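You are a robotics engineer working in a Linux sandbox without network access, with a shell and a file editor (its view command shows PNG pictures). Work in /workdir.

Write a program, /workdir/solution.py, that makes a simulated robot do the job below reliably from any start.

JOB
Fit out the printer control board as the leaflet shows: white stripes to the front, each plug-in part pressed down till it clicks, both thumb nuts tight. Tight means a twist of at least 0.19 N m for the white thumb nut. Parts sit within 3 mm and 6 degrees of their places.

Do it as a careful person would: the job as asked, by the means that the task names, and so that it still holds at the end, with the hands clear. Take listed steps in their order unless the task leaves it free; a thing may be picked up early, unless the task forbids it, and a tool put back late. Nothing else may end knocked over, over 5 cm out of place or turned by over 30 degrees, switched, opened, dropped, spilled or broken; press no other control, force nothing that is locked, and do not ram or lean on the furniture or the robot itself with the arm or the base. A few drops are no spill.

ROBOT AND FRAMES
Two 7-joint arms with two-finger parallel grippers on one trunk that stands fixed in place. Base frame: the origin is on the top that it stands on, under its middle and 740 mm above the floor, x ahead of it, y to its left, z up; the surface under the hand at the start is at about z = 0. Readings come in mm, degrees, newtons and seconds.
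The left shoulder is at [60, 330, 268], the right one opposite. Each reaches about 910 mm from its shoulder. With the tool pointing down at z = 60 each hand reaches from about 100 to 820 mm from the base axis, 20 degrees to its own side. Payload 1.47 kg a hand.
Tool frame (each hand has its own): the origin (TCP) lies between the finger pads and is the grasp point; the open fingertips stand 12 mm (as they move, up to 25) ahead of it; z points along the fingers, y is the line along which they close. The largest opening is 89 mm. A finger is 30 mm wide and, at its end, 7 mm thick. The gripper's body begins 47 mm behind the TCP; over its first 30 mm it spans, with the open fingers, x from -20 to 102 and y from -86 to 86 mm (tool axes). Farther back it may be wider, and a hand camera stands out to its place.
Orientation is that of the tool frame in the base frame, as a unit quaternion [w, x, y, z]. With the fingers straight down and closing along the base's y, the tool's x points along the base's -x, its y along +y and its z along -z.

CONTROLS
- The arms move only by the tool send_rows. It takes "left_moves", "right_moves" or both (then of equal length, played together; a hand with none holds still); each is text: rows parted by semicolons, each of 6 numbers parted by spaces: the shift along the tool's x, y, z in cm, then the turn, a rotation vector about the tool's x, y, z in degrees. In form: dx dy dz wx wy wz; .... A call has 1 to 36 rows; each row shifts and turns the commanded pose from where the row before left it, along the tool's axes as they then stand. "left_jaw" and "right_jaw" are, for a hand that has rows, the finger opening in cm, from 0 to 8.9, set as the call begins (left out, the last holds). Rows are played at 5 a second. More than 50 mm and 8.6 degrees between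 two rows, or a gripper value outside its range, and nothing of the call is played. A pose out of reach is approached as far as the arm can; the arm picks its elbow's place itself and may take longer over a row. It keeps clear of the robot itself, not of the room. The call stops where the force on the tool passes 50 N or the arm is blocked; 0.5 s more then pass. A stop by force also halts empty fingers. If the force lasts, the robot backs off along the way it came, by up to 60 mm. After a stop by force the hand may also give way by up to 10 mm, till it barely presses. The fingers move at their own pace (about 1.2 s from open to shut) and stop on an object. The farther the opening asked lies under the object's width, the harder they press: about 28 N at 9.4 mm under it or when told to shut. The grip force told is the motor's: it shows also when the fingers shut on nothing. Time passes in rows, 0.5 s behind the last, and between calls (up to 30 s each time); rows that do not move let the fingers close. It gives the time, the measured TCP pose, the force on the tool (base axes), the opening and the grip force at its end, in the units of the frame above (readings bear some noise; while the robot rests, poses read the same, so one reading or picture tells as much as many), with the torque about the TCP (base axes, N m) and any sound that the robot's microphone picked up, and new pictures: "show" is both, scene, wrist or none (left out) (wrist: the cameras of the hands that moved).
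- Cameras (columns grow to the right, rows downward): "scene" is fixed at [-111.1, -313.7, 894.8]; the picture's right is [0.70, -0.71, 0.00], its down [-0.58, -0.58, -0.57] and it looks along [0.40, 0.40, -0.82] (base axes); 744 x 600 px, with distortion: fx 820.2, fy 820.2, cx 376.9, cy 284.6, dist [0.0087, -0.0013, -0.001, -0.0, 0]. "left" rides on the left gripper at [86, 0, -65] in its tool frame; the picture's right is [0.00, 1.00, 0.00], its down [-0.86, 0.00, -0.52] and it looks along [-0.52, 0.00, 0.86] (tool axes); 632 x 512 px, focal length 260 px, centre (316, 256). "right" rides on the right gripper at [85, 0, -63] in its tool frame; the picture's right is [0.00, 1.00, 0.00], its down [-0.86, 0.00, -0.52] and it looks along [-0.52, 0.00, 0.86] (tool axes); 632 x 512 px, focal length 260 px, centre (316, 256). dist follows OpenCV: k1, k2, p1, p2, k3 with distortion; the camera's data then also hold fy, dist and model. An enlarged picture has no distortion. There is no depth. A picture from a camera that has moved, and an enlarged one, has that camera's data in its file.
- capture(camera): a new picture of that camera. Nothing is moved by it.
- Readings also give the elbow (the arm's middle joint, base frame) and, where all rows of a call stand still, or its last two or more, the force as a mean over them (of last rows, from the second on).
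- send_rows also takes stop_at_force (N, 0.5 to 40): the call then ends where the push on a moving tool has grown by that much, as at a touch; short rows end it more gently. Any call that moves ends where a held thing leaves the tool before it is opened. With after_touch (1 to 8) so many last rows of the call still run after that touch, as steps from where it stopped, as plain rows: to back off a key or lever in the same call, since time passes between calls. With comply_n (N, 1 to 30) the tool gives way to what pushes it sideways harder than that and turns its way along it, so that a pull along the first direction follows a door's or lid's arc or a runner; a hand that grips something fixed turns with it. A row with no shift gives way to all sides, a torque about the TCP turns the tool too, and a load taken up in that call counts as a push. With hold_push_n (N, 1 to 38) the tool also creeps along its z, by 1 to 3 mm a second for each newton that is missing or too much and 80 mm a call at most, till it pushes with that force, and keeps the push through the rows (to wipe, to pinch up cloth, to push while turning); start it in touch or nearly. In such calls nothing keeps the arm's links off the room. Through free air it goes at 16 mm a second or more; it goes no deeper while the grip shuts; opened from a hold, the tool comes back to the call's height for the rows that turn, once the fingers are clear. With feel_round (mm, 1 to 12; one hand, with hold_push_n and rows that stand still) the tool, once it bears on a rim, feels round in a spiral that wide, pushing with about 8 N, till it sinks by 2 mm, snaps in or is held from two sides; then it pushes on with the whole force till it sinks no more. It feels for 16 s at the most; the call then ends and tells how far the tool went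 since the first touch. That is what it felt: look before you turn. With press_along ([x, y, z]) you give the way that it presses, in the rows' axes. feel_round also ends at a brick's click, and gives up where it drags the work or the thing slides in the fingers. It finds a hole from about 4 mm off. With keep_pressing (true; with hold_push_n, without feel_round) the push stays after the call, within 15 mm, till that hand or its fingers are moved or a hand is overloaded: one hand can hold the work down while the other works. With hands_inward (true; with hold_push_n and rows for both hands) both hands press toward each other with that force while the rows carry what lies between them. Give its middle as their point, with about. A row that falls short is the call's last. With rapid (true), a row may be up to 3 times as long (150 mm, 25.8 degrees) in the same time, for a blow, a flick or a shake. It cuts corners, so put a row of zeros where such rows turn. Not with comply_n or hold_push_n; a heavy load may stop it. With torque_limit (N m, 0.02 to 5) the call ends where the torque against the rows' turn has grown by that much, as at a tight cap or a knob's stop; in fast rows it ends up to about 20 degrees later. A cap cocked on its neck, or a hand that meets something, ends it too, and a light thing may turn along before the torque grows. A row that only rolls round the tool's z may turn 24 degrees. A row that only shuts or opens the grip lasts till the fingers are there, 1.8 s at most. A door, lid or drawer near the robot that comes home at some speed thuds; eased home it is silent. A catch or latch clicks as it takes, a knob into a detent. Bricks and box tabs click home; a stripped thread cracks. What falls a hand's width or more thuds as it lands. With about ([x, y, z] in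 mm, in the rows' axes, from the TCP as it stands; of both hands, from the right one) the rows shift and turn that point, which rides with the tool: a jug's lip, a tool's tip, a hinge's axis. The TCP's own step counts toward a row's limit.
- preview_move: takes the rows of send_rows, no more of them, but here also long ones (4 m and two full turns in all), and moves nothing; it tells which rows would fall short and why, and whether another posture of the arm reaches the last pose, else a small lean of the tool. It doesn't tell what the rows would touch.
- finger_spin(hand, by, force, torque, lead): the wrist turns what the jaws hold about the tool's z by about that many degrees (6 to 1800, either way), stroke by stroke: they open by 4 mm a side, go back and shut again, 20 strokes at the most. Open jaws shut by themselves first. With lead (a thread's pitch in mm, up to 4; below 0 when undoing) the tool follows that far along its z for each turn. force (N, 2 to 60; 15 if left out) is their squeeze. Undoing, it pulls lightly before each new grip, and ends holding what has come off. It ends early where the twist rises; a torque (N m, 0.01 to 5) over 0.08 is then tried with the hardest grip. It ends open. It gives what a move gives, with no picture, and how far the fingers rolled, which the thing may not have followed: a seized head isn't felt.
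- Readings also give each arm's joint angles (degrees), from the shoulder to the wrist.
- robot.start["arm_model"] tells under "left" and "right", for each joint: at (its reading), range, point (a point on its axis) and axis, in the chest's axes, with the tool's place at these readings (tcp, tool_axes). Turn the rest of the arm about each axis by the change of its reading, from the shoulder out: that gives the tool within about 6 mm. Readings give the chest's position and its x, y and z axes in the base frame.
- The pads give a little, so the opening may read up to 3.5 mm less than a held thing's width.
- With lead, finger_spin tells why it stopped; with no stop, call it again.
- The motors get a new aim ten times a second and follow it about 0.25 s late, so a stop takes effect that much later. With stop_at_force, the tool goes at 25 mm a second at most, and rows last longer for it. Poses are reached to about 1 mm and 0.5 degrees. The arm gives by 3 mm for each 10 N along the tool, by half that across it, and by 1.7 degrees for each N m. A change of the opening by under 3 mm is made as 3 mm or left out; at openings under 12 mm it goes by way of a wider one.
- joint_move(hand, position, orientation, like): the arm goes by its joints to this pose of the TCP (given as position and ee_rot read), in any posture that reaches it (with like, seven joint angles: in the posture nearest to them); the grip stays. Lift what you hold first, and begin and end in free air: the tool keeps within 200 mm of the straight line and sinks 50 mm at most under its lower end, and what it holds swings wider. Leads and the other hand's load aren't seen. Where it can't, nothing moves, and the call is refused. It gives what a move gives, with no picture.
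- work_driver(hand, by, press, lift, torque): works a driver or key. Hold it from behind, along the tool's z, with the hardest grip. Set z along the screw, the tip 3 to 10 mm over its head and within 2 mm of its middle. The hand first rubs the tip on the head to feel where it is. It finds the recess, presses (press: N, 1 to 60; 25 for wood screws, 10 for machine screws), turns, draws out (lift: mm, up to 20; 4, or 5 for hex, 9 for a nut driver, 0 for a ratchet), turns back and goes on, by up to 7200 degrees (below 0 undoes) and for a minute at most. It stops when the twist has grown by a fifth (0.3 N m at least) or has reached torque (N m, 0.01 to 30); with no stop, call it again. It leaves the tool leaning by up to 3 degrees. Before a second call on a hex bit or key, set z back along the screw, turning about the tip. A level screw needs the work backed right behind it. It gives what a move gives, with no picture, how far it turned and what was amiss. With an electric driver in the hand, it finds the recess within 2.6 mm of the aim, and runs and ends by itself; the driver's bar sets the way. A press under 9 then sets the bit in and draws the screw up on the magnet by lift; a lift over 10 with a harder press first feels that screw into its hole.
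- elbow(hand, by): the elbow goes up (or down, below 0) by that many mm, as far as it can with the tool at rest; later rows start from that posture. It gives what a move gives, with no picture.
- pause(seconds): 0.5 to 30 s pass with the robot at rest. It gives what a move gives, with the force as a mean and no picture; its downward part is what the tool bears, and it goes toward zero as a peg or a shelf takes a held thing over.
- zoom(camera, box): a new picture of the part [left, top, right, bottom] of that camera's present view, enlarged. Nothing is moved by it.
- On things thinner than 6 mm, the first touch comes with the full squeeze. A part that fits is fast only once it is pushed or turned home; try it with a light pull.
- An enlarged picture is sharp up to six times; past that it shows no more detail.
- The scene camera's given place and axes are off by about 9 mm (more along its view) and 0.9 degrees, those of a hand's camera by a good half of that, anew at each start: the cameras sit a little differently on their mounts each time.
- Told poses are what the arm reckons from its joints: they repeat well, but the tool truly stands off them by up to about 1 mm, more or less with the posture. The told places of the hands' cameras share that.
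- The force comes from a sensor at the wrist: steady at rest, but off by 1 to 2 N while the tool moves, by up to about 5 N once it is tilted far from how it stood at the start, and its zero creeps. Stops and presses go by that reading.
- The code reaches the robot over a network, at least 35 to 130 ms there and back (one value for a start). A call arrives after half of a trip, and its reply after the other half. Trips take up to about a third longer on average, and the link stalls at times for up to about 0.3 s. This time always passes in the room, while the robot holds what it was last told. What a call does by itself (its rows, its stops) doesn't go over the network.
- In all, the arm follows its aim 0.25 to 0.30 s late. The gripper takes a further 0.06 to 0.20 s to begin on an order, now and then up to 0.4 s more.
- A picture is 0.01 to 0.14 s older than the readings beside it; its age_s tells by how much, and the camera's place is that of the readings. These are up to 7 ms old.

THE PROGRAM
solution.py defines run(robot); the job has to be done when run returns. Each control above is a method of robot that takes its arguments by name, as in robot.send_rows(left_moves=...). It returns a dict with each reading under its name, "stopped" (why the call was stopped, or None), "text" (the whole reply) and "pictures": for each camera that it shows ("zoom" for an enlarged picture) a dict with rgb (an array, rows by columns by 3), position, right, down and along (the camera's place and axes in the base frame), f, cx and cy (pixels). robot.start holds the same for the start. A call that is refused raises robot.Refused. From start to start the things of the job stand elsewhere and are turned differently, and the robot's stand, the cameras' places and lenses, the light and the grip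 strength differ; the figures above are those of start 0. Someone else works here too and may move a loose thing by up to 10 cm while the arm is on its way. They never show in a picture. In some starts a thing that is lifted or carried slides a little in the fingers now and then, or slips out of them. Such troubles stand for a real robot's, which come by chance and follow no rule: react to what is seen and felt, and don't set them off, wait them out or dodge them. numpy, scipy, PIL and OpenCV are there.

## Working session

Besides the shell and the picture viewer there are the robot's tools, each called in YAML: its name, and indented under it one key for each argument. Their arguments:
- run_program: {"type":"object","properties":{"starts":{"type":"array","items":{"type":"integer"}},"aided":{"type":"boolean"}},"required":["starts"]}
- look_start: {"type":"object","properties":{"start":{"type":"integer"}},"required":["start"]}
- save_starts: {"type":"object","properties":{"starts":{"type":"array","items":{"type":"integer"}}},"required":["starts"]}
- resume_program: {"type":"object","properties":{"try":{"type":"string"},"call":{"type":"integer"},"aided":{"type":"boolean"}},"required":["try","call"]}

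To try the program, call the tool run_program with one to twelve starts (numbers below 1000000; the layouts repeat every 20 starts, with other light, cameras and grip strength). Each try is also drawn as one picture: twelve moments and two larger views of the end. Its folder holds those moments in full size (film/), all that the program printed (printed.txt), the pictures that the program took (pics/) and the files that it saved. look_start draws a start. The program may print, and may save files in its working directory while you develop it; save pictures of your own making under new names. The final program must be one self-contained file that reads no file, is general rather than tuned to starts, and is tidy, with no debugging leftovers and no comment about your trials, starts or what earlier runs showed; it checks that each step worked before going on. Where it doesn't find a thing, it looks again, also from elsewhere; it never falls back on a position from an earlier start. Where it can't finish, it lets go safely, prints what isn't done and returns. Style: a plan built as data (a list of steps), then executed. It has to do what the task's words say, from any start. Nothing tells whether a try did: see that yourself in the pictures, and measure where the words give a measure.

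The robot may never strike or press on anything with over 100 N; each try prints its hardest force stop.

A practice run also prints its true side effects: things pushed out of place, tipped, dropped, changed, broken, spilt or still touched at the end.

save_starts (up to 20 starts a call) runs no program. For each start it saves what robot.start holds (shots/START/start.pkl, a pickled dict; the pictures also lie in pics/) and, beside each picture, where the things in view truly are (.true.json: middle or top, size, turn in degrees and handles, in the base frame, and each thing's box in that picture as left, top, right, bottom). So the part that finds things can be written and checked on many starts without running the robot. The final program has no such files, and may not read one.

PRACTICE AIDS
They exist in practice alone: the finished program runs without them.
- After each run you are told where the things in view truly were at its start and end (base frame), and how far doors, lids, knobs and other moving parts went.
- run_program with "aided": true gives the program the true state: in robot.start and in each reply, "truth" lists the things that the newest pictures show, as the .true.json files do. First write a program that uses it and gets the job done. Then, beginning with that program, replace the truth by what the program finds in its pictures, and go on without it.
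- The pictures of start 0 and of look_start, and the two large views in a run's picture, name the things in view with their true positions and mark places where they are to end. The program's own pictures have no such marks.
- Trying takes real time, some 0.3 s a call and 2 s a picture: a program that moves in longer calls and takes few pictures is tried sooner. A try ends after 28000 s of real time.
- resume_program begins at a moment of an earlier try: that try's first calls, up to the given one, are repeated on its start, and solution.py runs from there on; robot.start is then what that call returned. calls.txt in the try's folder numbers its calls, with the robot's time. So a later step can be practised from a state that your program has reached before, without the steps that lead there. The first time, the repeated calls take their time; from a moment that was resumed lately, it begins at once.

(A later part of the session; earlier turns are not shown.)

```bash
cd /workdir && wc -l dev/src/*.py && cat dev/build.py && cat dev/x_debug.py && cat dev/src/00_head.py
```

```text
   110 dev/src/00_head.py
    96 dev/src/10_solids.py
   181 dev/src/20_vision.py
   160 dev/src/30_catalogue.py
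   149 dev/src/40_room.py
   209 dev/src/45_recognise.py
   334 dev/src/50_arms.py
   280 dev/src/60_lookout.py
    85 dev/src/70_grips.py
   244 dev/src/75_hands.py
   210 dev/src/80_fitting.py
    38 dev/src/90_plan.py
  2096 total
"""python3 dev/build.py [extra.py]  -> solution.py (src + optional dev tail)"""
import glob,sys
s=''.join(open(f).read() for f in sorted(glob.glob('/workdir/dev/src/*.py')))
for f in sys.argv[1:]: s+='\n\n'+open(f).read()
open('/workdir/solution.py','w').write(s); compile(s,'solution.py','exec'); print(len(s.splitlines()),'lines')
import pickle as _pk, time as _tm, os as _os, traceback as _tb
np.set_printoptions(precision=2,suppress=True,linewidth=200)
_LOG=open('log.txt','w',buffering=1); _N=[0,0.0,0]; _os.makedirs('dump',exist_ok=True)
np.set_printoptions(legacy="1.25")
def log(*a): print(f'[{_N[0]} {_N[1]:.0f}s]',*a,file=_LOG)
def _plain(o):
    if isinstance(o,View): return ('View',cv2.imencode('.jpg',o.rgb,[cv2.IMWRITE_JPEG_QUALITY,97,cv2.IMWRITE_JPEG_SAMPLING_FACTOR,cv2.IMWRITE_JPEG_SAMPLING_FACTOR_444])[1],o.focal,o.centre,o.tool,o.pose,o.gains)
    if isinstance(o,Kind): return ('Kind',o.name)
    if isinstance(o,Thing): return ('Thing',o.kind.name,o.pose,o.quality,o.fixed)
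    if isinstance(o,Shape):
        for k in (*KINDS,BOARD):
            if k.shape is o: return ('ShapeOf',k.name)
        return ('Shape',[tuple(s) for s in o.solids],2)
    if isinstance(o,(list,tuple)): return [_plain(x) for x in o]
    if isinstance(o,dict): return {k:_plain(v) for k,v in o.items()}
    return o
def dump(tag,*o):
    _N[2]+=1; n=f'{_N[2]:03d}_{tag}'; _pk.dump(_plain(o),open(f'dump/{n}.pkl','wb')); return n[:3]
def _r(x): return float(round(x,2))
def _th(t): return 'None' if t is None else f'{t.kind.name} {t.middle.round(1)} up{t.pose[2,:3]} q{t.quality:.2f}'
_recognise=recognise
def recognise(shots,kinds,point,*a):
    t=_recognise(shots,kinds,point,*a); log('  rec',dump('rec',shots[0][0],t,shots[0][1],kinds,point,a[:1],shots[1:],a[1:]),len(shots),point[:2].round(),'->',_th(t)); return t
_init=Trouble.__init__
def _tinit(self,*a): _init(self,*a); log('TROUBLE',*a)
Trouble.__init__=_tinit
def _unplain(o):
    KN={k.name:k for k in (*KINDS,BOARD)}
    if isinstance(o,tuple) and o[0]=='Thing': return Thing(KN[o[1]],o[2],o[3],fixed=o[4])
    if isinstance(o,list): return [_unplain(x) for x in o]
    return o
def _save(rig,name):
    _pk.dump((np.packbits(rig.room.unseen),_plain(rig.room.things),[a.mount for a in rig.arms],[a.gains for a in rig.arms],[_plain(a.load) for a in rig.arms],[a.aim for a in rig.arms],[a.joints for a in rig.arms]),open(name,'wb'))
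def mark(fitter,i):
    _save(fitter.rig,f'state{i}.pkl'); log('=====',i,PLAN[i].kind.name if i<len(PLAN) else 'END','cpu',round(_tm.process_time()),'real',round(_tm.time()-_T0))
_T0=_tm.time()
def _restore(robot,name):
    now=robot.start; d=name.split('/')[0]; robot.start=_pk.load(open(f'/workdir/runs/{d}/start.pkl','rb')); _pk.dump(robot.start,open('start.pkl','wb')); fitter=Fitter(robot); rig=fitter.rig
    u,things,m,g,l,aims,*_=_pk.load(open('/workdir/runs/'+name,'rb'))
    rig.room.unseen=(np.unpackbits(u).reshape(-1,220,48)>0)[-125:].copy(); rig.room.things[:]=_unplain(things); fitter.lookout.board=rig.room.things[0]
    for i,a in enumerate(rig.arms): a.read(now); a.mount=m[i]; a.gains=g[i]; a.load=_unplain(l[i]); a.aim=aims[i]
    return fitter
class _Counted:
    def __init__(s,robot,n=0): s.r=robot; _N[0]=n; s.last=s.start=robot.start; s.Refused=robot.Refused
    def __getattr__(s,k):
        def f(**a):
            _N[0]+=1
            try: r=getattr(s.r,k)(**a)
            except s.Refused as e:
                _N[0]-=1; h=a.get('hand'); o={'left':'right','right':'left'}.get(h); R=lambda v:np.round(v).astype(int)
                log('REFUSED',k,str(e)[:60],*((h,R(s.last[h+'_joint angles']),R(a['like']),R(s.last[h+'_position']),R(a['position']),'other',R(s.last[o+'_joint angles'])) if k=='joint_move' else ())); raise
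            if 'left_position' in r: s.last=r
            _N[1]=r.get('clock',_N[1])
            if k not in ('zoom','capture'):
                extra=[l for l in r['text'].split('\n') if l and not l.startswith(('left_','right_','chest','clock','left joints allow','right joints allow'))]
                if extra or r['stopped']: log('    reply',k,r['stopped'],'|',' / '.join(extra)[:400])
            return r
        return f
_run=run
def run(robot):
    _pk.dump(robot.start,open('start.pkl','wb'))
    try: _run(_Counted(robot))
    except Exception: log('CRASH',_tb.format_exc()[-900:]); print('CRASH')
def _resume(robot,TRY,STEP,CALL,only=None):
    try:
        robot=_Counted(robot,CALL); fitter=_restore(robot,f'{TRY}/state{STEP}.pkl')
        for i in only or range(STEP,len(PLAN)):
            step=PLAN[i]; mark(fitter,i); fitter.persist(step.action,fitter,step.kind,sum(l[:2]==step[:2] for l in PLAN[i:]),step.place,attempts=4)
        mark(fitter,i+1); fitter.withdraw(); print('ok')
    except Exception: log('CRASH',_tb.format_exc()[-700:]); print('stopped')
"""Fits out the printer control board in the order of its leaflet.

Lengths are in mm, angles in degrees, and poses are 4 x 4 matrices. The board and its parts have x to the
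right, y to the back and z up, with a part's origin at the middle of its lowest face.
"""
import functools
import itertools
import re
from collections import namedtuple
from dataclasses import dataclass, field

import cv2
import numpy as np
from scipy import ndimage
from scipy.sparse.csgraph import dijkstra
from scipy.spatial import ConvexHull, cKDTree
from scipy.spatial.transform import Rotation

HANDS = ("left", "right")
X, Y, Z = np.eye(3)


class Trouble(Exception):
    """A step did not work."""


# ---------------------------------------------------------------- poses

def unit(v):
    v = np.asarray(v, float)
    return v / np.maximum(np.linalg.norm(v, axis=-1, keepdims=True), 1e-12)


def frame(axes=np.eye(3), origin=(0, 0, 0)):
    pose = np.eye(4)
    pose[:3, :3], pose[:3, 3] = axes, origin
    return pose


def square_frame(axes, origin):
    """A frame from its three axes, given with rounding errors."""
    return frame(Rotation.from_matrix(np.transpose(axes)).as_matrix(), origin)


def shift(*by):
    return frame(origin=np.ravel(by))


def twist(v):
    """A shift v[:3] and a rotation vector v[3:]."""
    return frame(cv2.Rodrigues(np.radians(np.asarray(v[3:], float)))[0], v[:3])


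def turn(axis, angle):
    return twist(np.r_[0, 0, 0, unit(axis) * angle])


def inverse(pose):
    return frame(pose[:3, :3].T, -pose[:3, :3].T @ pose[:3, 3])


def carry(pose, points):
    return np.asarray(points, float) @ pose[:3, :3].T + pose[:3, 3]


def about(point, move):
    """The same move, with its turn about a point."""
    return shift(point) @ move @ shift(-np.asarray(point, float))


def difference(a, b):
    """The twist that leads from a to b, in a's axes."""
    step = inverse(a) @ b
    return np.r_[step[:3, 3], Rotation.from_matrix(step[:3, :3]).as_rotvec(degrees=True)]


def apart(a, b):
    step = difference(a, b)
    return np.linalg.norm(step[:3]), np.linalg.norm(step[3:])


def between(a, b, count):
    """Evenly spaced poses on the straight way from a to b, with b as the last."""
    step = difference(a, b)
    return [a @ twist(step * (i + 1) / count) for i in range(count)]


def heading(v):
    return np.degrees(np.arctan2(v[1], v[0]))


def angle_between(a, b):
    return np.degrees(np.arccos(np.clip(unit(a) @ unit(b), -1, 1)))


def aligning(a, b):
    """The shortest turn that takes direction a to direction b."""
    axis = np.cross(a, b)
    if np.linalg.norm(axis) < 1e-9:
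        axis = np.cross(a, Y if abs(unit(a)[1]) < 0.9 else X)
    return turn(axis, angle_between(a, b))


def tool_frame(along, camera_side, origin=(0, 0, 0)):
    along, side = unit(along), unit(camera_side)
    return frame(np.c_[side, np.cross(along, side), along], origin)


DOWN = tool_frame(-Z, -X)
```

```bash
cd /workdir && cat dev/src/75_hands.py
```

```text
# ---------------------------------------------------------------- picking up, passing on and putting down

HOVER = 60
Pick = namedtuple("Pick", "approach grip gap")


class Hands:
    """Picks things up, passes them from hand to hand and puts them down."""

    def __init__(self, rig, lookout):
        self.rig, self.lookout, self.room = rig, lookout, rig.room
        self.misses = 0

    def plan_pick(self, thing, grips, arms, from_here=False):
        """The best of the grips for which there is room, or None. After misses it also tries others."""
        options, grips = [], grips_from_above(thing, grips)
        for rank, grip in enumerate(grips):
            tool = thing.pose @ grip.tool
            if from_here and apart(arms[0].pose, tool)[1] > 35:
                continue
            for gap in (6, 3):
                if finger_room(self.room, tool, grip.width, gap, [thing]) > (1 if from_here else 1.5):
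                    cost = angle_between(tool[:3, 2], -Z) / 20 + 40 / grip.contact + 6 / gap + rank / len(grips) / 2
                    options.append((cost + min(self.misses, 2) * self.rig.random.random(), tool, grip, gap))
                    break
        options.sort(key=lambda option: option[0])
        for first in range(0, len(options), 12):
            costs, tools, fitting, gaps = zip(*options[first:first + 12])
            strokes = [[tool @ shift(0, 0, -HOVER), tool] for tool in tools]
            opening = max(grip.width for grip in fitting) + (10 if from_here else 16)
            best = self.rig.best_approach(arms, strokes, costs, opening, 1 if from_here else 14)
            if best:
                return Pick(best, fitting[best.choice], gaps[best.choice])
        return None

    def pick(self, thing, grips):
        """Takes the thing in one of these grips. False if there is no room for any."""
        rig, name = self.rig, thing.kind.name
        plan = self.plan_pick(thing, grips, rig.arms)
        if not plan:
            return False
        arm, kind = plan.approach.arm, thing.kind
        rig.get_to(plan.approach, plan.grip.width + 2 * plan.gap)
        seen = self.lookout.scan(arm, thing.middle, 60, lambda other: other is thing or other.quality < SURE, kind)
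        if thing not in seen:
            thing.quality, self.room.last_seen[kind] = 0, thing.middle
        plan = thing.quality and thing.kind is kind and self.plan_pick(thing, grips, [arm], from_here=True)
        if not plan:
            raise Trouble(f"the {name} does not lie where and as it did")
        (above, tool), grip = plan.approach.poses, plan.grip
        log("pick", arm.name, difference(np.eye(4), grip.tool), np.round(grip[1:], 1), plan.gap)
        rig.glide(arm, above, tool @ shift(0, 0, -22), opening=grip.width + 2 * plan.gap)
        rig.glide(arm, tool, pace=4, stop_at_force=7)
        if apart(arm.pose, tool)[0] > 2:
            raise Trouble(f"the fingers met something on their way to the {name}")
        rig.set_jaws(arm, 0)
        log(" closed", arm.opening, arm.force, difference(tool, arm.pose))
        if abs(arm.opening - grip.width) > 2:
            rig.set_jaws(arm, grip.width + 2 * plan.gap)
            raise Trouble(f"the fingers did not get a proper hold of the {name}")
        self.room.things.remove(thing)
        arm.load = held(kind, grip, inverse(arm.pose) @ thing.pose)
        rig.glide(arm, above, pace=12)
        self.lookout.find_load(arm)
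        return True

    def pick_up(self, kind, count):
        """Picks up a thing of this kind by its head or its foot or, where there is no room for that, shifts it."""
        things, grips = self.lookout.find(kind, count), head_grips(kind) + foot_grips(kind)
        thing = things[0]
        if self.misses % 4 == 3 and self.drag(thing, grips) or self.pick(thing, grips):
            return
        for arm in itertools.islice(self.lookout.circle(thing.middle), 2):
            self.lookout.scan(arm, thing.middle, 80, lambda other: True, kind)
            if thing not in self.lookout.loose(kind) or self.pick(thing, grips):
                return
        if not (self.drag(thing, grips) or self.pick(thing, shifting_grips(thing)) or any(self.pick(other, grips) for other in things[1:])):
            self.lookout.find(kind, len(things) + 1)
            raise Trouble(f"there is no room for the fingers at the {kind.name}")

    def handiness(self, hands):
        """How handy it is to have a hand (a set of balls) at each of some places: clear of all, and near the middle."""
        gaps = np.minimum(self.room.clearance(hands, floor=-100).min(-1), gap_between(hands, self.rig.stand) - 50)
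        return np.minimum(gaps, 30) / 5 - np.linalg.norm(hands[..., :2].mean(-2) - (290, 0), axis=-1) / 100

    def free_shifts(self, thing, grips):
        """The shifts along which a thing can slide over the table to more room for these grips, best first."""
        corners = carry(thing.pose, thing.kind.shape.corners)
        hull = corners[ConvexHull(corners[:, :2]).vertices]
        rim = np.linspace(hull, np.roll(hull, 1, 0), int(thing.kind.shape.radius / 8) + 1).reshape(-1, 3) * (1, 1, 0) + Z * 4
        shifts = np.array([[turn(Z, bearing)[:, 0] * length for length in range(0, 130, 6)] for bearing in range(0, 360, 20)])

        def gaps(balls):
            return self.room.clearance(balls + shifts[:, :, None], [thing], floor=-100).min(2)

        gains, usable = np.full(shifts.shape[:2], -99.0), grips_from_above(thing, grips)
        for grip in usable[::len(usable) // 5 + 1]:
            fingers, hand = (placed_balls((thing.pose @ grip.tool)[None], balls(grip.width + 12))[0] for balls in (finger_balls, hand_balls))
            gains = np.maximum(gains, np.minimum(gaps(fingers[::2]), 8) / 2 + self.handiness(hand + shifts[:, :, None]))
        gains -= np.linalg.norm(shifts, axis=2) / 80 + gains[0, 0]
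        way = gaps(np.pad(rim, ((0, 0), (0, 1))))
        gains[np.minimum.accumulate(way, axis=1) < min(way[0, 0], 3) - 0.5] = 0
        return [shifts[index, gains[index].argmax(), :3] for index in np.argsort(-gains.max(1)) if gains[index].max() > 0.3]

    def drag(self, thing, grips):
        """Presses on the thing with the shut fingertips and slides it to a handier place. False if it cannot."""
        rig, start, heights = self.rig, thing.pose, carry(thing.pose, thing.kind.shape.corners)[:, 2]
        top, balls, tools = np.r_[thing.middle[:2], heights.max()], finger_balls(0), []
        for lean, bearing, roll in itertools.product((0, 15, 30, 42), range(0, 360, 45), range(0, 360, 90)):
            tool = turn(Z, bearing) @ turn(Y, lean) @ turn(Z, roll) @ DOWN
            skin = carry(tool, balls[:, :3])
            tools.append((lean / 20, shift(top + Z - skin[skin[:, 2] < skin[:, 2].min() + 0.1].mean(0)) @ tool))

        def is_pickable(by):
            thing.pose = shift(by) @ start
            plan = self.plan_pick(thing, grips, rig.arms)
            thing.pose = start
            return bool(plan)

        shifts = self.free_shifts(thing, grips)[:5] if heights.min() < 3 else []
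        for by in sorted(shifts, key=is_pickable, reverse=True):
            options = [(cost, [tool @ shift(0, 0, -HOVER), tool, shift(by) @ tool]) for cost, tool in tools if self.room.clearance(
                placed_balls(np.array(between(tool, shift(by) @ tool, 6) + [tool]), balls), [thing]).min() > 1.5]
            approach = options and rig.best_approach(rig.arms, [stroke for _, stroke in options], [cost for cost, _ in options], 0, 6)
            if approach:
                arm, tool = approach.arm, approach.poses[1]
                log("drag", arm.name, thing.middle, by, tool[:3, 2])
                rig.get_to(approach, 0)
                rig.glide(arm, shift(0, 0, 12) @ tool, pace=12, stop_at_force=6)
                free = arm.force
                rig.glide(arm, shift(0, 0, -4) @ tool, pace=2, stop_at_force=4)
                if abs(arm.pose[2, 3] - tool[2, 3]) < 3.5:
                    rig.glide(arm, shift(0, 0, (arm.force - free)[2] / 3 - 2) @ arm.aim)
                    log(" on it", arm.pose[:3, 3] - tool[:3, 3], arm.force)
                    rig.glide(arm, shift(by) @ arm.aim, pace=4, stop_at_force=15)
                    log(" dragged", arm.pose[:3, 3] - tool[:3, 3], arm.force)
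                    thing.pose, thing.shots = shift((arm.pose - tool)[:3, 3] * (1, 1, 0)) @ start, ()
                rig.glide(arm, shift(0, 0, 12) @ arm.aim, shift(0, 0, 12) @ arm.aim @ shift(0, 0, -HOVER), pace=12)
                for arm in itertools.islice(self.lookout.circle(thing.middle), 1):
                    self.lookout.scan(arm, thing.middle, 150, lambda other: other is thing, thing.kind)
                return True
        return False

    def free_places(self, radius):
        """Places (cost, x, y) in front of the robot where a thing of this radius would lie well clear of all else."""
        places = np.array([(x, y, 12, 0) for x in range(170, 461, 25) for y in range(-300, 301, 25)], float)
        free = self.room.clearance(places, floor=-100) - radius
        costs = -self.handiness(places[:, None] + (0, 0, 80, 70)) - np.minimum(free, 45) / 8
        return sorted((cost, x, y) for cost, (x, y), gap in zip(costs, places[:, :2], free) if gap > 12)

    def put_down(self, arm):
        """Lays the load on a free spot, turned so that it can be picked up well."""
        rig, load = self.rig, arm.load
        kind, back = load.kind, -load.pose[2, :3]
        up = max(rest_ups(kind), key=lambda up: up @ back)
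        lying = aligning(up if angle_between(up, back) < 40 else back, Z) @ shift(-kind.shape.middle)
        hand = carry(lying @ inverse(load.pose), finger_balls(arm.opening)[:, :3])
        lying = shift(0, 0, 0.3 - min(carry(lying, kind.shape.corners)[:, 2].min(), hand[:, 2].min() - 1)) @ lying
        places = self.free_places(min(kind.shape.radius, 30))[:24:2]
        poses = [(cost, shift(x, y, 0) @ turn(Z, yaw) @ lying) for cost, x, y in places for yaw in range(0, 360, 45)]
        poses = [(cost, pose) for cost, pose in poses
                 if self.room.clearance(np.c_[carry(pose, kind.shape.corners), np.zeros(len(kind.shape.corners))], floor=-100).min() > 12]
        strokes = [[shift(0, 0, HOVER) @ pose @ inverse(load.pose), pose @ inverse(load.pose)] for _, pose in poses]
        ranked = poses and rig.approaches(arm, strokes, [cost for cost, _ in poses], other_body=rig.other(arm).column, seeds=6)
        if not ranked:
            raise Trouble(f"there is no free spot for the {kind.name}")
        handy = (approach for approach in ranked[:10]
                 if self.plan_pick(Thing(kind, poses[approach.choice][1]), head_grips(kind) + foot_grips(kind), rig.arms))
        approach = next(handy, ranked[0])
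        log("put down", arm.name, poses[approach.choice][1][:3, 3])
        rig.get_to(approach)
        rig.glide(arm, shift(0, 0, 18) @ approach.poses[1], pace=12)
        rig.glide(arm, shift(0, 0, -1.5) @ approach.poses[1], pace=2, stop_at_force=4)
        self.let_go(arm, Thing(kind, arm.pose @ load.pose, SURE - 0.1), 6)

    def let_go(self, arm, thing, gap):
        arm.load = None
        self.room.things.append(thing)
        self.rig.set_jaws(arm, arm.opening + 2 * gap)
        self.rig.glide(arm, arm.aim @ shift(0, 0, -HOVER), pace=12)

    def plan_meeting(self, giver, grips):
        """Approaches for both arms to where they meet, low over the table and leaning away from each other."""
        rig, taker = self.rig, self.rig.other(giver)
        hold = inverse(giver.load.pose)
        middle = giver.load.kind.shape.middle
        to_giver = -hold[:3, 2]
        toward = unit(Z - to_giver)
        up = unit(Z + to_giver) if to_giver[2] > -0.9 else hold[:3, 0]
        up = unit(up - toward * (up @ toward))
        axes = frame(np.array([np.cross(toward, up), toward, up]))
        side = np.sign(taker.points[0, 1])
        options = rig.random.uniform((180, -140, 80, -50, -25, -20), (400, 140, 135, 50, 10, 20), (300, 6))
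        parts = [shift(x, y, z) @ turn(Z, 90 - 90 * side + yaw) @ turn(X, tilt) @ turn(Y, roll) @ axes @ shift(-middle)
                 for x, y, z, yaw, tilt, roll in options]
        ground = options[:, :3] * (1, 1, 0) + Z * 5
        costs = (options[:, 2] / 45 - np.clip(self.lookout.board.distance(ground), 0, 70) / 20
                 - np.clip(self.room.distance_to_things(ground), 0, 40) / 40)
        offers = rig.approaches(giver, [[part @ hold, part @ hold @ shift(0, 0, -45)] for part in parts], costs,
                                other_body=taker.column, seeds=6)[:120]

        def reaches(offers, body, seeds):
            strokes = [[parts[offer.choice] @ grip.tool @ shift(0, 0, -back) for back in (45, 0)]
                       for offer in offers for grip in grips]
            costs = np.repeat([offer.cost for offer in offers], len(grips))
            return rig.approaches(taker, strokes, costs, grips[0].width + 14, body, seeds) if strokes else []

        for rough in reaches(offers, giver.column, 6)[:10]:
            offer = offers[rough.choice // len(grips)]
            body = np.concatenate([giver.column] + [balls[0] for balls in giver.balls(offer.posture[None])[:3]])
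            for reach in reaches([offer], body, 30):
                if reach.cost < rough.cost + 3:
                    return offer, reach
        raise Trouble("the hands find no place to meet")

    def pass_on(self, giver):
        """The other hand takes the load by its head."""
        rig, taker, kind = self.rig, self.rig.other(giver), giver.load.kind
        grips = free_head_grips(giver)
        offer, reach = self.plan_meeting(giver, grips)
        log("meet", round(offer.cost, 1), offer.poses[0][:3, 3], offer.poses[0][:3, 2], round(reach.cost, 1), reach.choice)
        rig.get_to(offer)
        rig.set_jaws(taker, grips[reach.choice].width + 14)
        rig.travel(reach)
        part = self.lookout.find_load(giver, taker)[0]
        grip = min(free_head_grips(giver), key=lambda grip: apart(reach.poses[1], part @ grip.tool)[1], default=None)
        if not grip or apart(reach.poses[1], part @ grip.tool)[1] > 25:
            raise Trouble(f"the {kind.name} lies otherwise in the fingers than it seemed")
        tool = part @ grip.tool
        rig.glide(taker, tool @ shift(0, 0, -20))
        rig.glide(taker, tool, pace=4, stop_at_force=5)
        if apart(taker.pose, tool)[0] > 2.5:
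            raise Trouble(f"the fingers met something on their way to the {kind.name}")
        rig.set_jaws(taker, 0)
        log(" closed", taker.opening, round(grip.width, 1), taker.force, giver.force, difference(tool, taker.pose))
        if abs(taker.opening - grip.width) > 2:
            rig.set_jaws(taker, grip.width + 14)
            raise Trouble(f"the fingers did not get a proper hold of the {kind.name}")
        taker.load, giver.load = held(kind, grip, inverse(taker.pose) @ part), None
        rig.set_jaws(giver, giver.opening + 14)
        rig.glide(giver, giver.aim @ shift(0, 0, -45), pace=12)
        self.lookout.find_load(taker, giver)
```

```bash
cd /workdir && cat dev/src/80_fitting.py dev/src/90_plan.py
```

```text
# ---------------------------------------------------------------- fitting

TIGHT = 0.19  # N m


class Fitter:
    """Fits one part at a time, and starts over from how things stand whenever something goes wrong."""

    def __init__(self, robot):
        self.rig = Rig(robot)
        self.room, self.lookout = self.rig.room, Lookout(self.rig)
        self.hands = Hands(self.rig, self.lookout)

    def holder(self):
        return next((arm for arm in self.rig.arms if arm.load), None)

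    def plan_seating(self, arm, seat):
        """An approach to a seat on the board, and the seat as the load is to be turned; None if the grip will not do."""
        kind, board, hold = arm.load.kind, self.lookout.board, inverse(arm.load.pose)
        seats = [seat @ turn(Z, angle) for angle in range(0, 360, kind.period)]
        if angle_between(hold[:3, 2], -Z) > (3 if kind is NUT else 20):
            return None
        seats = [seat for seat in seats if finger_room(self.room, board.pose @ seat @ hold, arm.opening, 2.5, []) > -0.5]
        strokes = [[board.pose @ seat @ shift(0, 0, height) @ hold for height in (kind.depth + 55, 0)] for seat in seats]
        ranked = seats and self.rig.approaches(arm, strokes, other_body=self.rig.other(arm).column)
        return (ranked[0], seats[ranked[0].choice]) if ranked else None

    def sight_board(self, arm, helper=None):
        """The board's pose as the arm reckons it, provided that its load has stayed put."""
        before = arm.load
        board = self.lookout.find_load(arm, helper, on_board=True)[1]
        if np.greater(apart(before.pose, arm.load.pose), (2, 4)).any():
            raise Trouble(f"the {before.kind.name} has slid in the fingers")
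        return board

    def fetch(self, kind, count, seat):
        """Brings a part of this kind to just over its seat. Returns the arm, and the seat as that arm reckons it."""
        for _ in range(8):
            arm = self.holder()
            usable = arm and arm.load.kind is kind and arm.load.quality > 0
            plan = usable and self.plan_seating(arm, seat)
            if plan:
                approach, seat = plan
                self.rig.get_to(approach)
                self.rig.glide(arm, shift(0, 0, kind.depth + 16) @ approach.poses[1], pace=12)
                self.rig.glide(arm, shift(0, 0, kind.depth + 6) @ approach.poses[1], pace=4, stop_at_force=5)
                return arm, self.sight_board(arm) @ seat
            if not arm:
                self.hands.pick_up(kind, count)
            elif usable and free_head_grips(arm):
                self.hands.pass_on(arm)
            else:
                self.hands.put_down(arm)
        raise Trouble(f"no good hold of a {kind.name} was to be had")

    def enter(self, arm, seat):
        """Lowers the load till it has entered its seat, and feels for the opening where it lands beside it."""
        rig, kind = self.rig, arm.load.kind

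        def at(height):
            return seat @ shift(0, 0, height) @ inverse(arm.load.pose)

        def off():
            return difference(seat, arm.pose @ arm.load.pose)

        for attempt in range(4):
            rig.glide(arm, at(kind.depth + 2.5), pace=3)
            log(" above", off())
            free = arm.force[2]
            rig.glide(arm, at(kind.depth - 3), pace=1.2)
            log(" in?", off(), arm.force)
            if arm.force[2] - free < 2.5:
                return
            if attempt:
                rig.play(arm, [arm.aim] * 2, hold_push_n=9, feel_round=2.5)
                log(" felt", off(), arm.force)
                if off()[2] < kind.depth - 2:
                    return
            rig.glide(arm, shift(0, 0, 8) @ arm.pose)
            self.sight_board(arm, self.lookout.watch(arm) if attempt else None)
        arm.load.quality = 0
        raise Trouble(f"the {kind.name} does not go in")

    def press(self, arm, limit, free):
        """Pushes down, giving way sideways, till it clicks or the force (N) reaches the limit; then eases off."""
        rig, clicks, start = self.rig, self.rig.clicks, arm.pose
        for _ in range(16):
            push = arm.force - free
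            if push[2] > limit or rig.clicks > clicks or np.linalg.norm((arm.pose - start)[:2, 3]) > 2.5:
                break
            rig.play(arm, [shift(*push[:2] * 0.15, -2) @ arm.aim])
        log(" pressed", arm.force)
        rig.glide(arm, shift((arm.force - free) * (0.15, 0.15, 0.3)) @ arm.aim)

    def press_top(self, arm, thing):
        """Presses on a part with the shut fingers."""
        rig, opening = self.rig, arm.opening
        top = carry(thing.pose, thing.kind.shape.middle * (1, 1, 0) + Z * thing.kind.shape.high[2])
        tool = frame(arm.aim[:3, :3], top) @ shift(0, 0, -tip_reach(0))
        rig.glide(arm, shift(0, 0, 25) @ tool, opening=0)
        rig.set_jaws(arm, 0)
        free = arm.force
        rig.glide(arm, tool, pace=3, stop_at_force=4)
        self.press(arm, 34, free)
        rig.glide(arm, shift(0, 0, HOVER) @ tool, pace=12)
        rig.set_jaws(arm, opening)

    def leave(self, arm, seat):
        """Lets go of the load at its seat, and returns it."""
        thing = Thing(arm.load.kind, seat)
        log(" left at", difference(seat, arm.pose @ arm.load.pose), arm.force)
        self.hands.let_go(arm, thing, 4 if finger_room(self.room, arm.pose, arm.opening, 4, []) > 0.5 else 2)
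        return thing

    def confirm(self, arm, thing):
        if not self.lookout.shows_in_place(arm, thing):
            raise Trouble(f"the {thing.kind.name} does not show in its place")
        thing.fixed = True

    def plug(self, kind, count, place):
        arm, seat = self.fetch(kind, count, shift(*place, SOCKET_TOP - kind.depth))
        free, clicks = arm.force, self.rig.clicks
        self.enter(arm, seat)
        if self.rig.clicks == clicks:
            self.press(arm, 30, free)
        thing = self.leave(arm, seat)
        if self.rig.clicks == clicks and self.lookout.shows_in_place(arm, thing, 4):
            self.press_top(arm, thing)
        if self.rig.clicks == clicks:
            raise Trouble(f"the {kind.name} did not click")
        self.confirm(arm, thing)

    def lay(self, kind, count, place):
        arm, seat = self.fetch(kind, count, shift(*place, STUD_TOP - kind.depth))
        free = arm.force
        self.enter(arm, seat)
        self.rig.glide(arm, shift(0, 0, 5 - kind.depth) @ arm.aim, pace=2, stop_at_force=6)
        self.press(arm, 4, free)
        self.confirm(arm, self.leave(arm, seat))

    def holds_twist(self, arm):
        """Rolls the shut fingers on by small steps. True once the wrist feels more than a tight nut needs."""
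        rig, reading = self.rig, arm.name + "_ft_torque"
        free = rig.glide(arm, arm.aim @ turn(Z, -30 * np.sign(arm.joints[6])))[reading][2]
        rig.set_jaws(arm, 0)
        for _ in range(12):
            torque = rig.play(arm, [arm.aim @ turn(Z, 0.7)])[reading][2] - free
            log("  twist", torque, arm.opening, arm.force)
            if torque > 1.25 * TIGHT:
                return True
        return False

    def tighten(self, kind, count, place):
        rig, stud = self.rig, carry(self.lookout.board.pose, (*place, BRIDGE_TOP))
        nut = min((thing for thing in self.room.things if thing.kind is kind), key=lambda thing: np.linalg.norm(thing.middle - stud))
        centre, opening = np.r_[nut.pose[:2, 3], stud[2] + 7.5 + tip_reach(27)], 38
        strokes = [[shift(centre + Z * height) @ turn(Z, yaw) @ DOWN for height in (HOVER, 0)] for yaw in range(0, 360, 30)]
        approach = rig.best_approach(rig.arms, strokes, opening=opening)
        if not approach:
            raise Trouble(f"the {kind.name} is out of reach")
        arm = approach.arm
        rig.get_to(approach, opening)
        rig.glide(arm, approach.poses[1], pace=6, stop_at_force=7)
        if apart(arm.pose, approach.poses[1])[0] > 2:
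            raise Trouble(f"the fingers met something on their way to the {kind.name}")
        for _ in range(5):
            stopped = rig.call("finger_spin", hand=arm.name, by=900, lead=1, torque=1.4 * TIGHT)["stopped"]
            arm.aim = arm.pose
            log("  spin", arm.pose[:3, 3] - centre, arm.joints)
            rig.glide(arm, shift(centre) @ turn(Z, heading(-arm.pose[:3, 0])) @ DOWN, opening=opening)
            if stopped:
                break
        tight = self.holds_twist(arm)
        rig.set_jaws(arm, opening)
        rig.glide(arm, shift(0, 0, HOVER) @ arm.aim, pace=12)
        if not tight:
            raise Trouble(f"the {kind.name} does not get tight")
        nut.pose[2, 3] = stud[2]
        self.confirm(arm, nut)

    def recover(self):
        """After a mishap: notes what the hands have lost, and draws them clear."""
        self.hands.misses += 1
        for _ in range(3):
            try:
                self.rig.call("pause", seconds=1)
                for arm in sorted(self.rig.arms, key=lambda arm: bool(arm.load)):
                    self.rig.back_off(arm)
                return
            except Trouble:
                continue

    def persist(self, action, *arguments, attempts=12):
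        self.hands.misses = 0
        for left in reversed(range(attempts)):
            try:
                return action(*arguments)
            except (Trouble, self.rig.robot.Refused):
                self.recover()
                if not left:
                    raise

    def withdraw(self):
        """Puts down what is held, and parks both arms."""
        while arm := self.holder():
            self.hands.put_down(arm)
        for arm in self.rig.arms:
            self.rig.step_aside(arm)


# ---------------------------------------------------------------- the plan

Step = namedtuple("Step", "action kind label place")
PLAN = [
    *(Step(Fitter.plug, GREEN_DRIVER, name, DRIVER_SOCKETS[name]) for name in ("X", "Y", "Z")),
    *(Step(Fitter.plug, PURPLE_DRIVER, name, DRIVER_SOCKETS[name]) for name in ("E0", "E1")),
    Step(Fitter.plug, RED_FUSE, "10 A", FUSE_SOCKETS["10 A"]),
    Step(Fitter.plug, BLUE_FUSE, "15 A", FUSE_SOCKETS["15 A"]),
    Step(Fitter.plug, WIDE_BLOCK, "POWER", TERMINAL_SOCKETS["POWER"]),
    Step(Fitter.plug, NARROW_BLOCK, "BED", TERMINAL_SOCKETS["BED"]),
    Step(Fitter.plug, RADIO, "front right", RADIO_SOCKET),
    Step(Fitter.lay, BRIDGE, "both studs", np.mean(list(STUDS.values()), axis=0)),
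    *(Step(action, NUT, name, place) for name, place in STUDS.items() for action in (Fitter.lay, Fitter.tighten)),
]


def run(robot):
    fitter, to_do = Fitter(robot), list(PLAN)
    try:
        fitter.persist(fitter.lookout.calibrate, attempts=2)
        fitter.persist(fitter.lookout.survey, attempts=3)
        while to_do:
            step = to_do[0]
            mark(fitter, len(PLAN) - len(to_do))  # dev
            count = sum(later[:2] == step[:2] for later in to_do)
            fitter.persist(step.action, fitter, step.kind, count, step.place)
            to_do.pop(0)
        mark(fitter, len(PLAN))  # dev
    except (Trouble, robot.Refused) as trouble:
        print(f"Stopped: {trouble}.")
    try:
        fitter.persist(fitter.withdraw, attempts=3)
    except (Trouble, robot.Refused) as trouble:
        print(f"The arms are not parked: {trouble}.")
    undone = "; ".join(f"{step.action.__name__} {step.kind.name} ({step.label})" for step in to_do)
    print(f"Not done: {undone}." if to_do else "The board is fitted out.")
```

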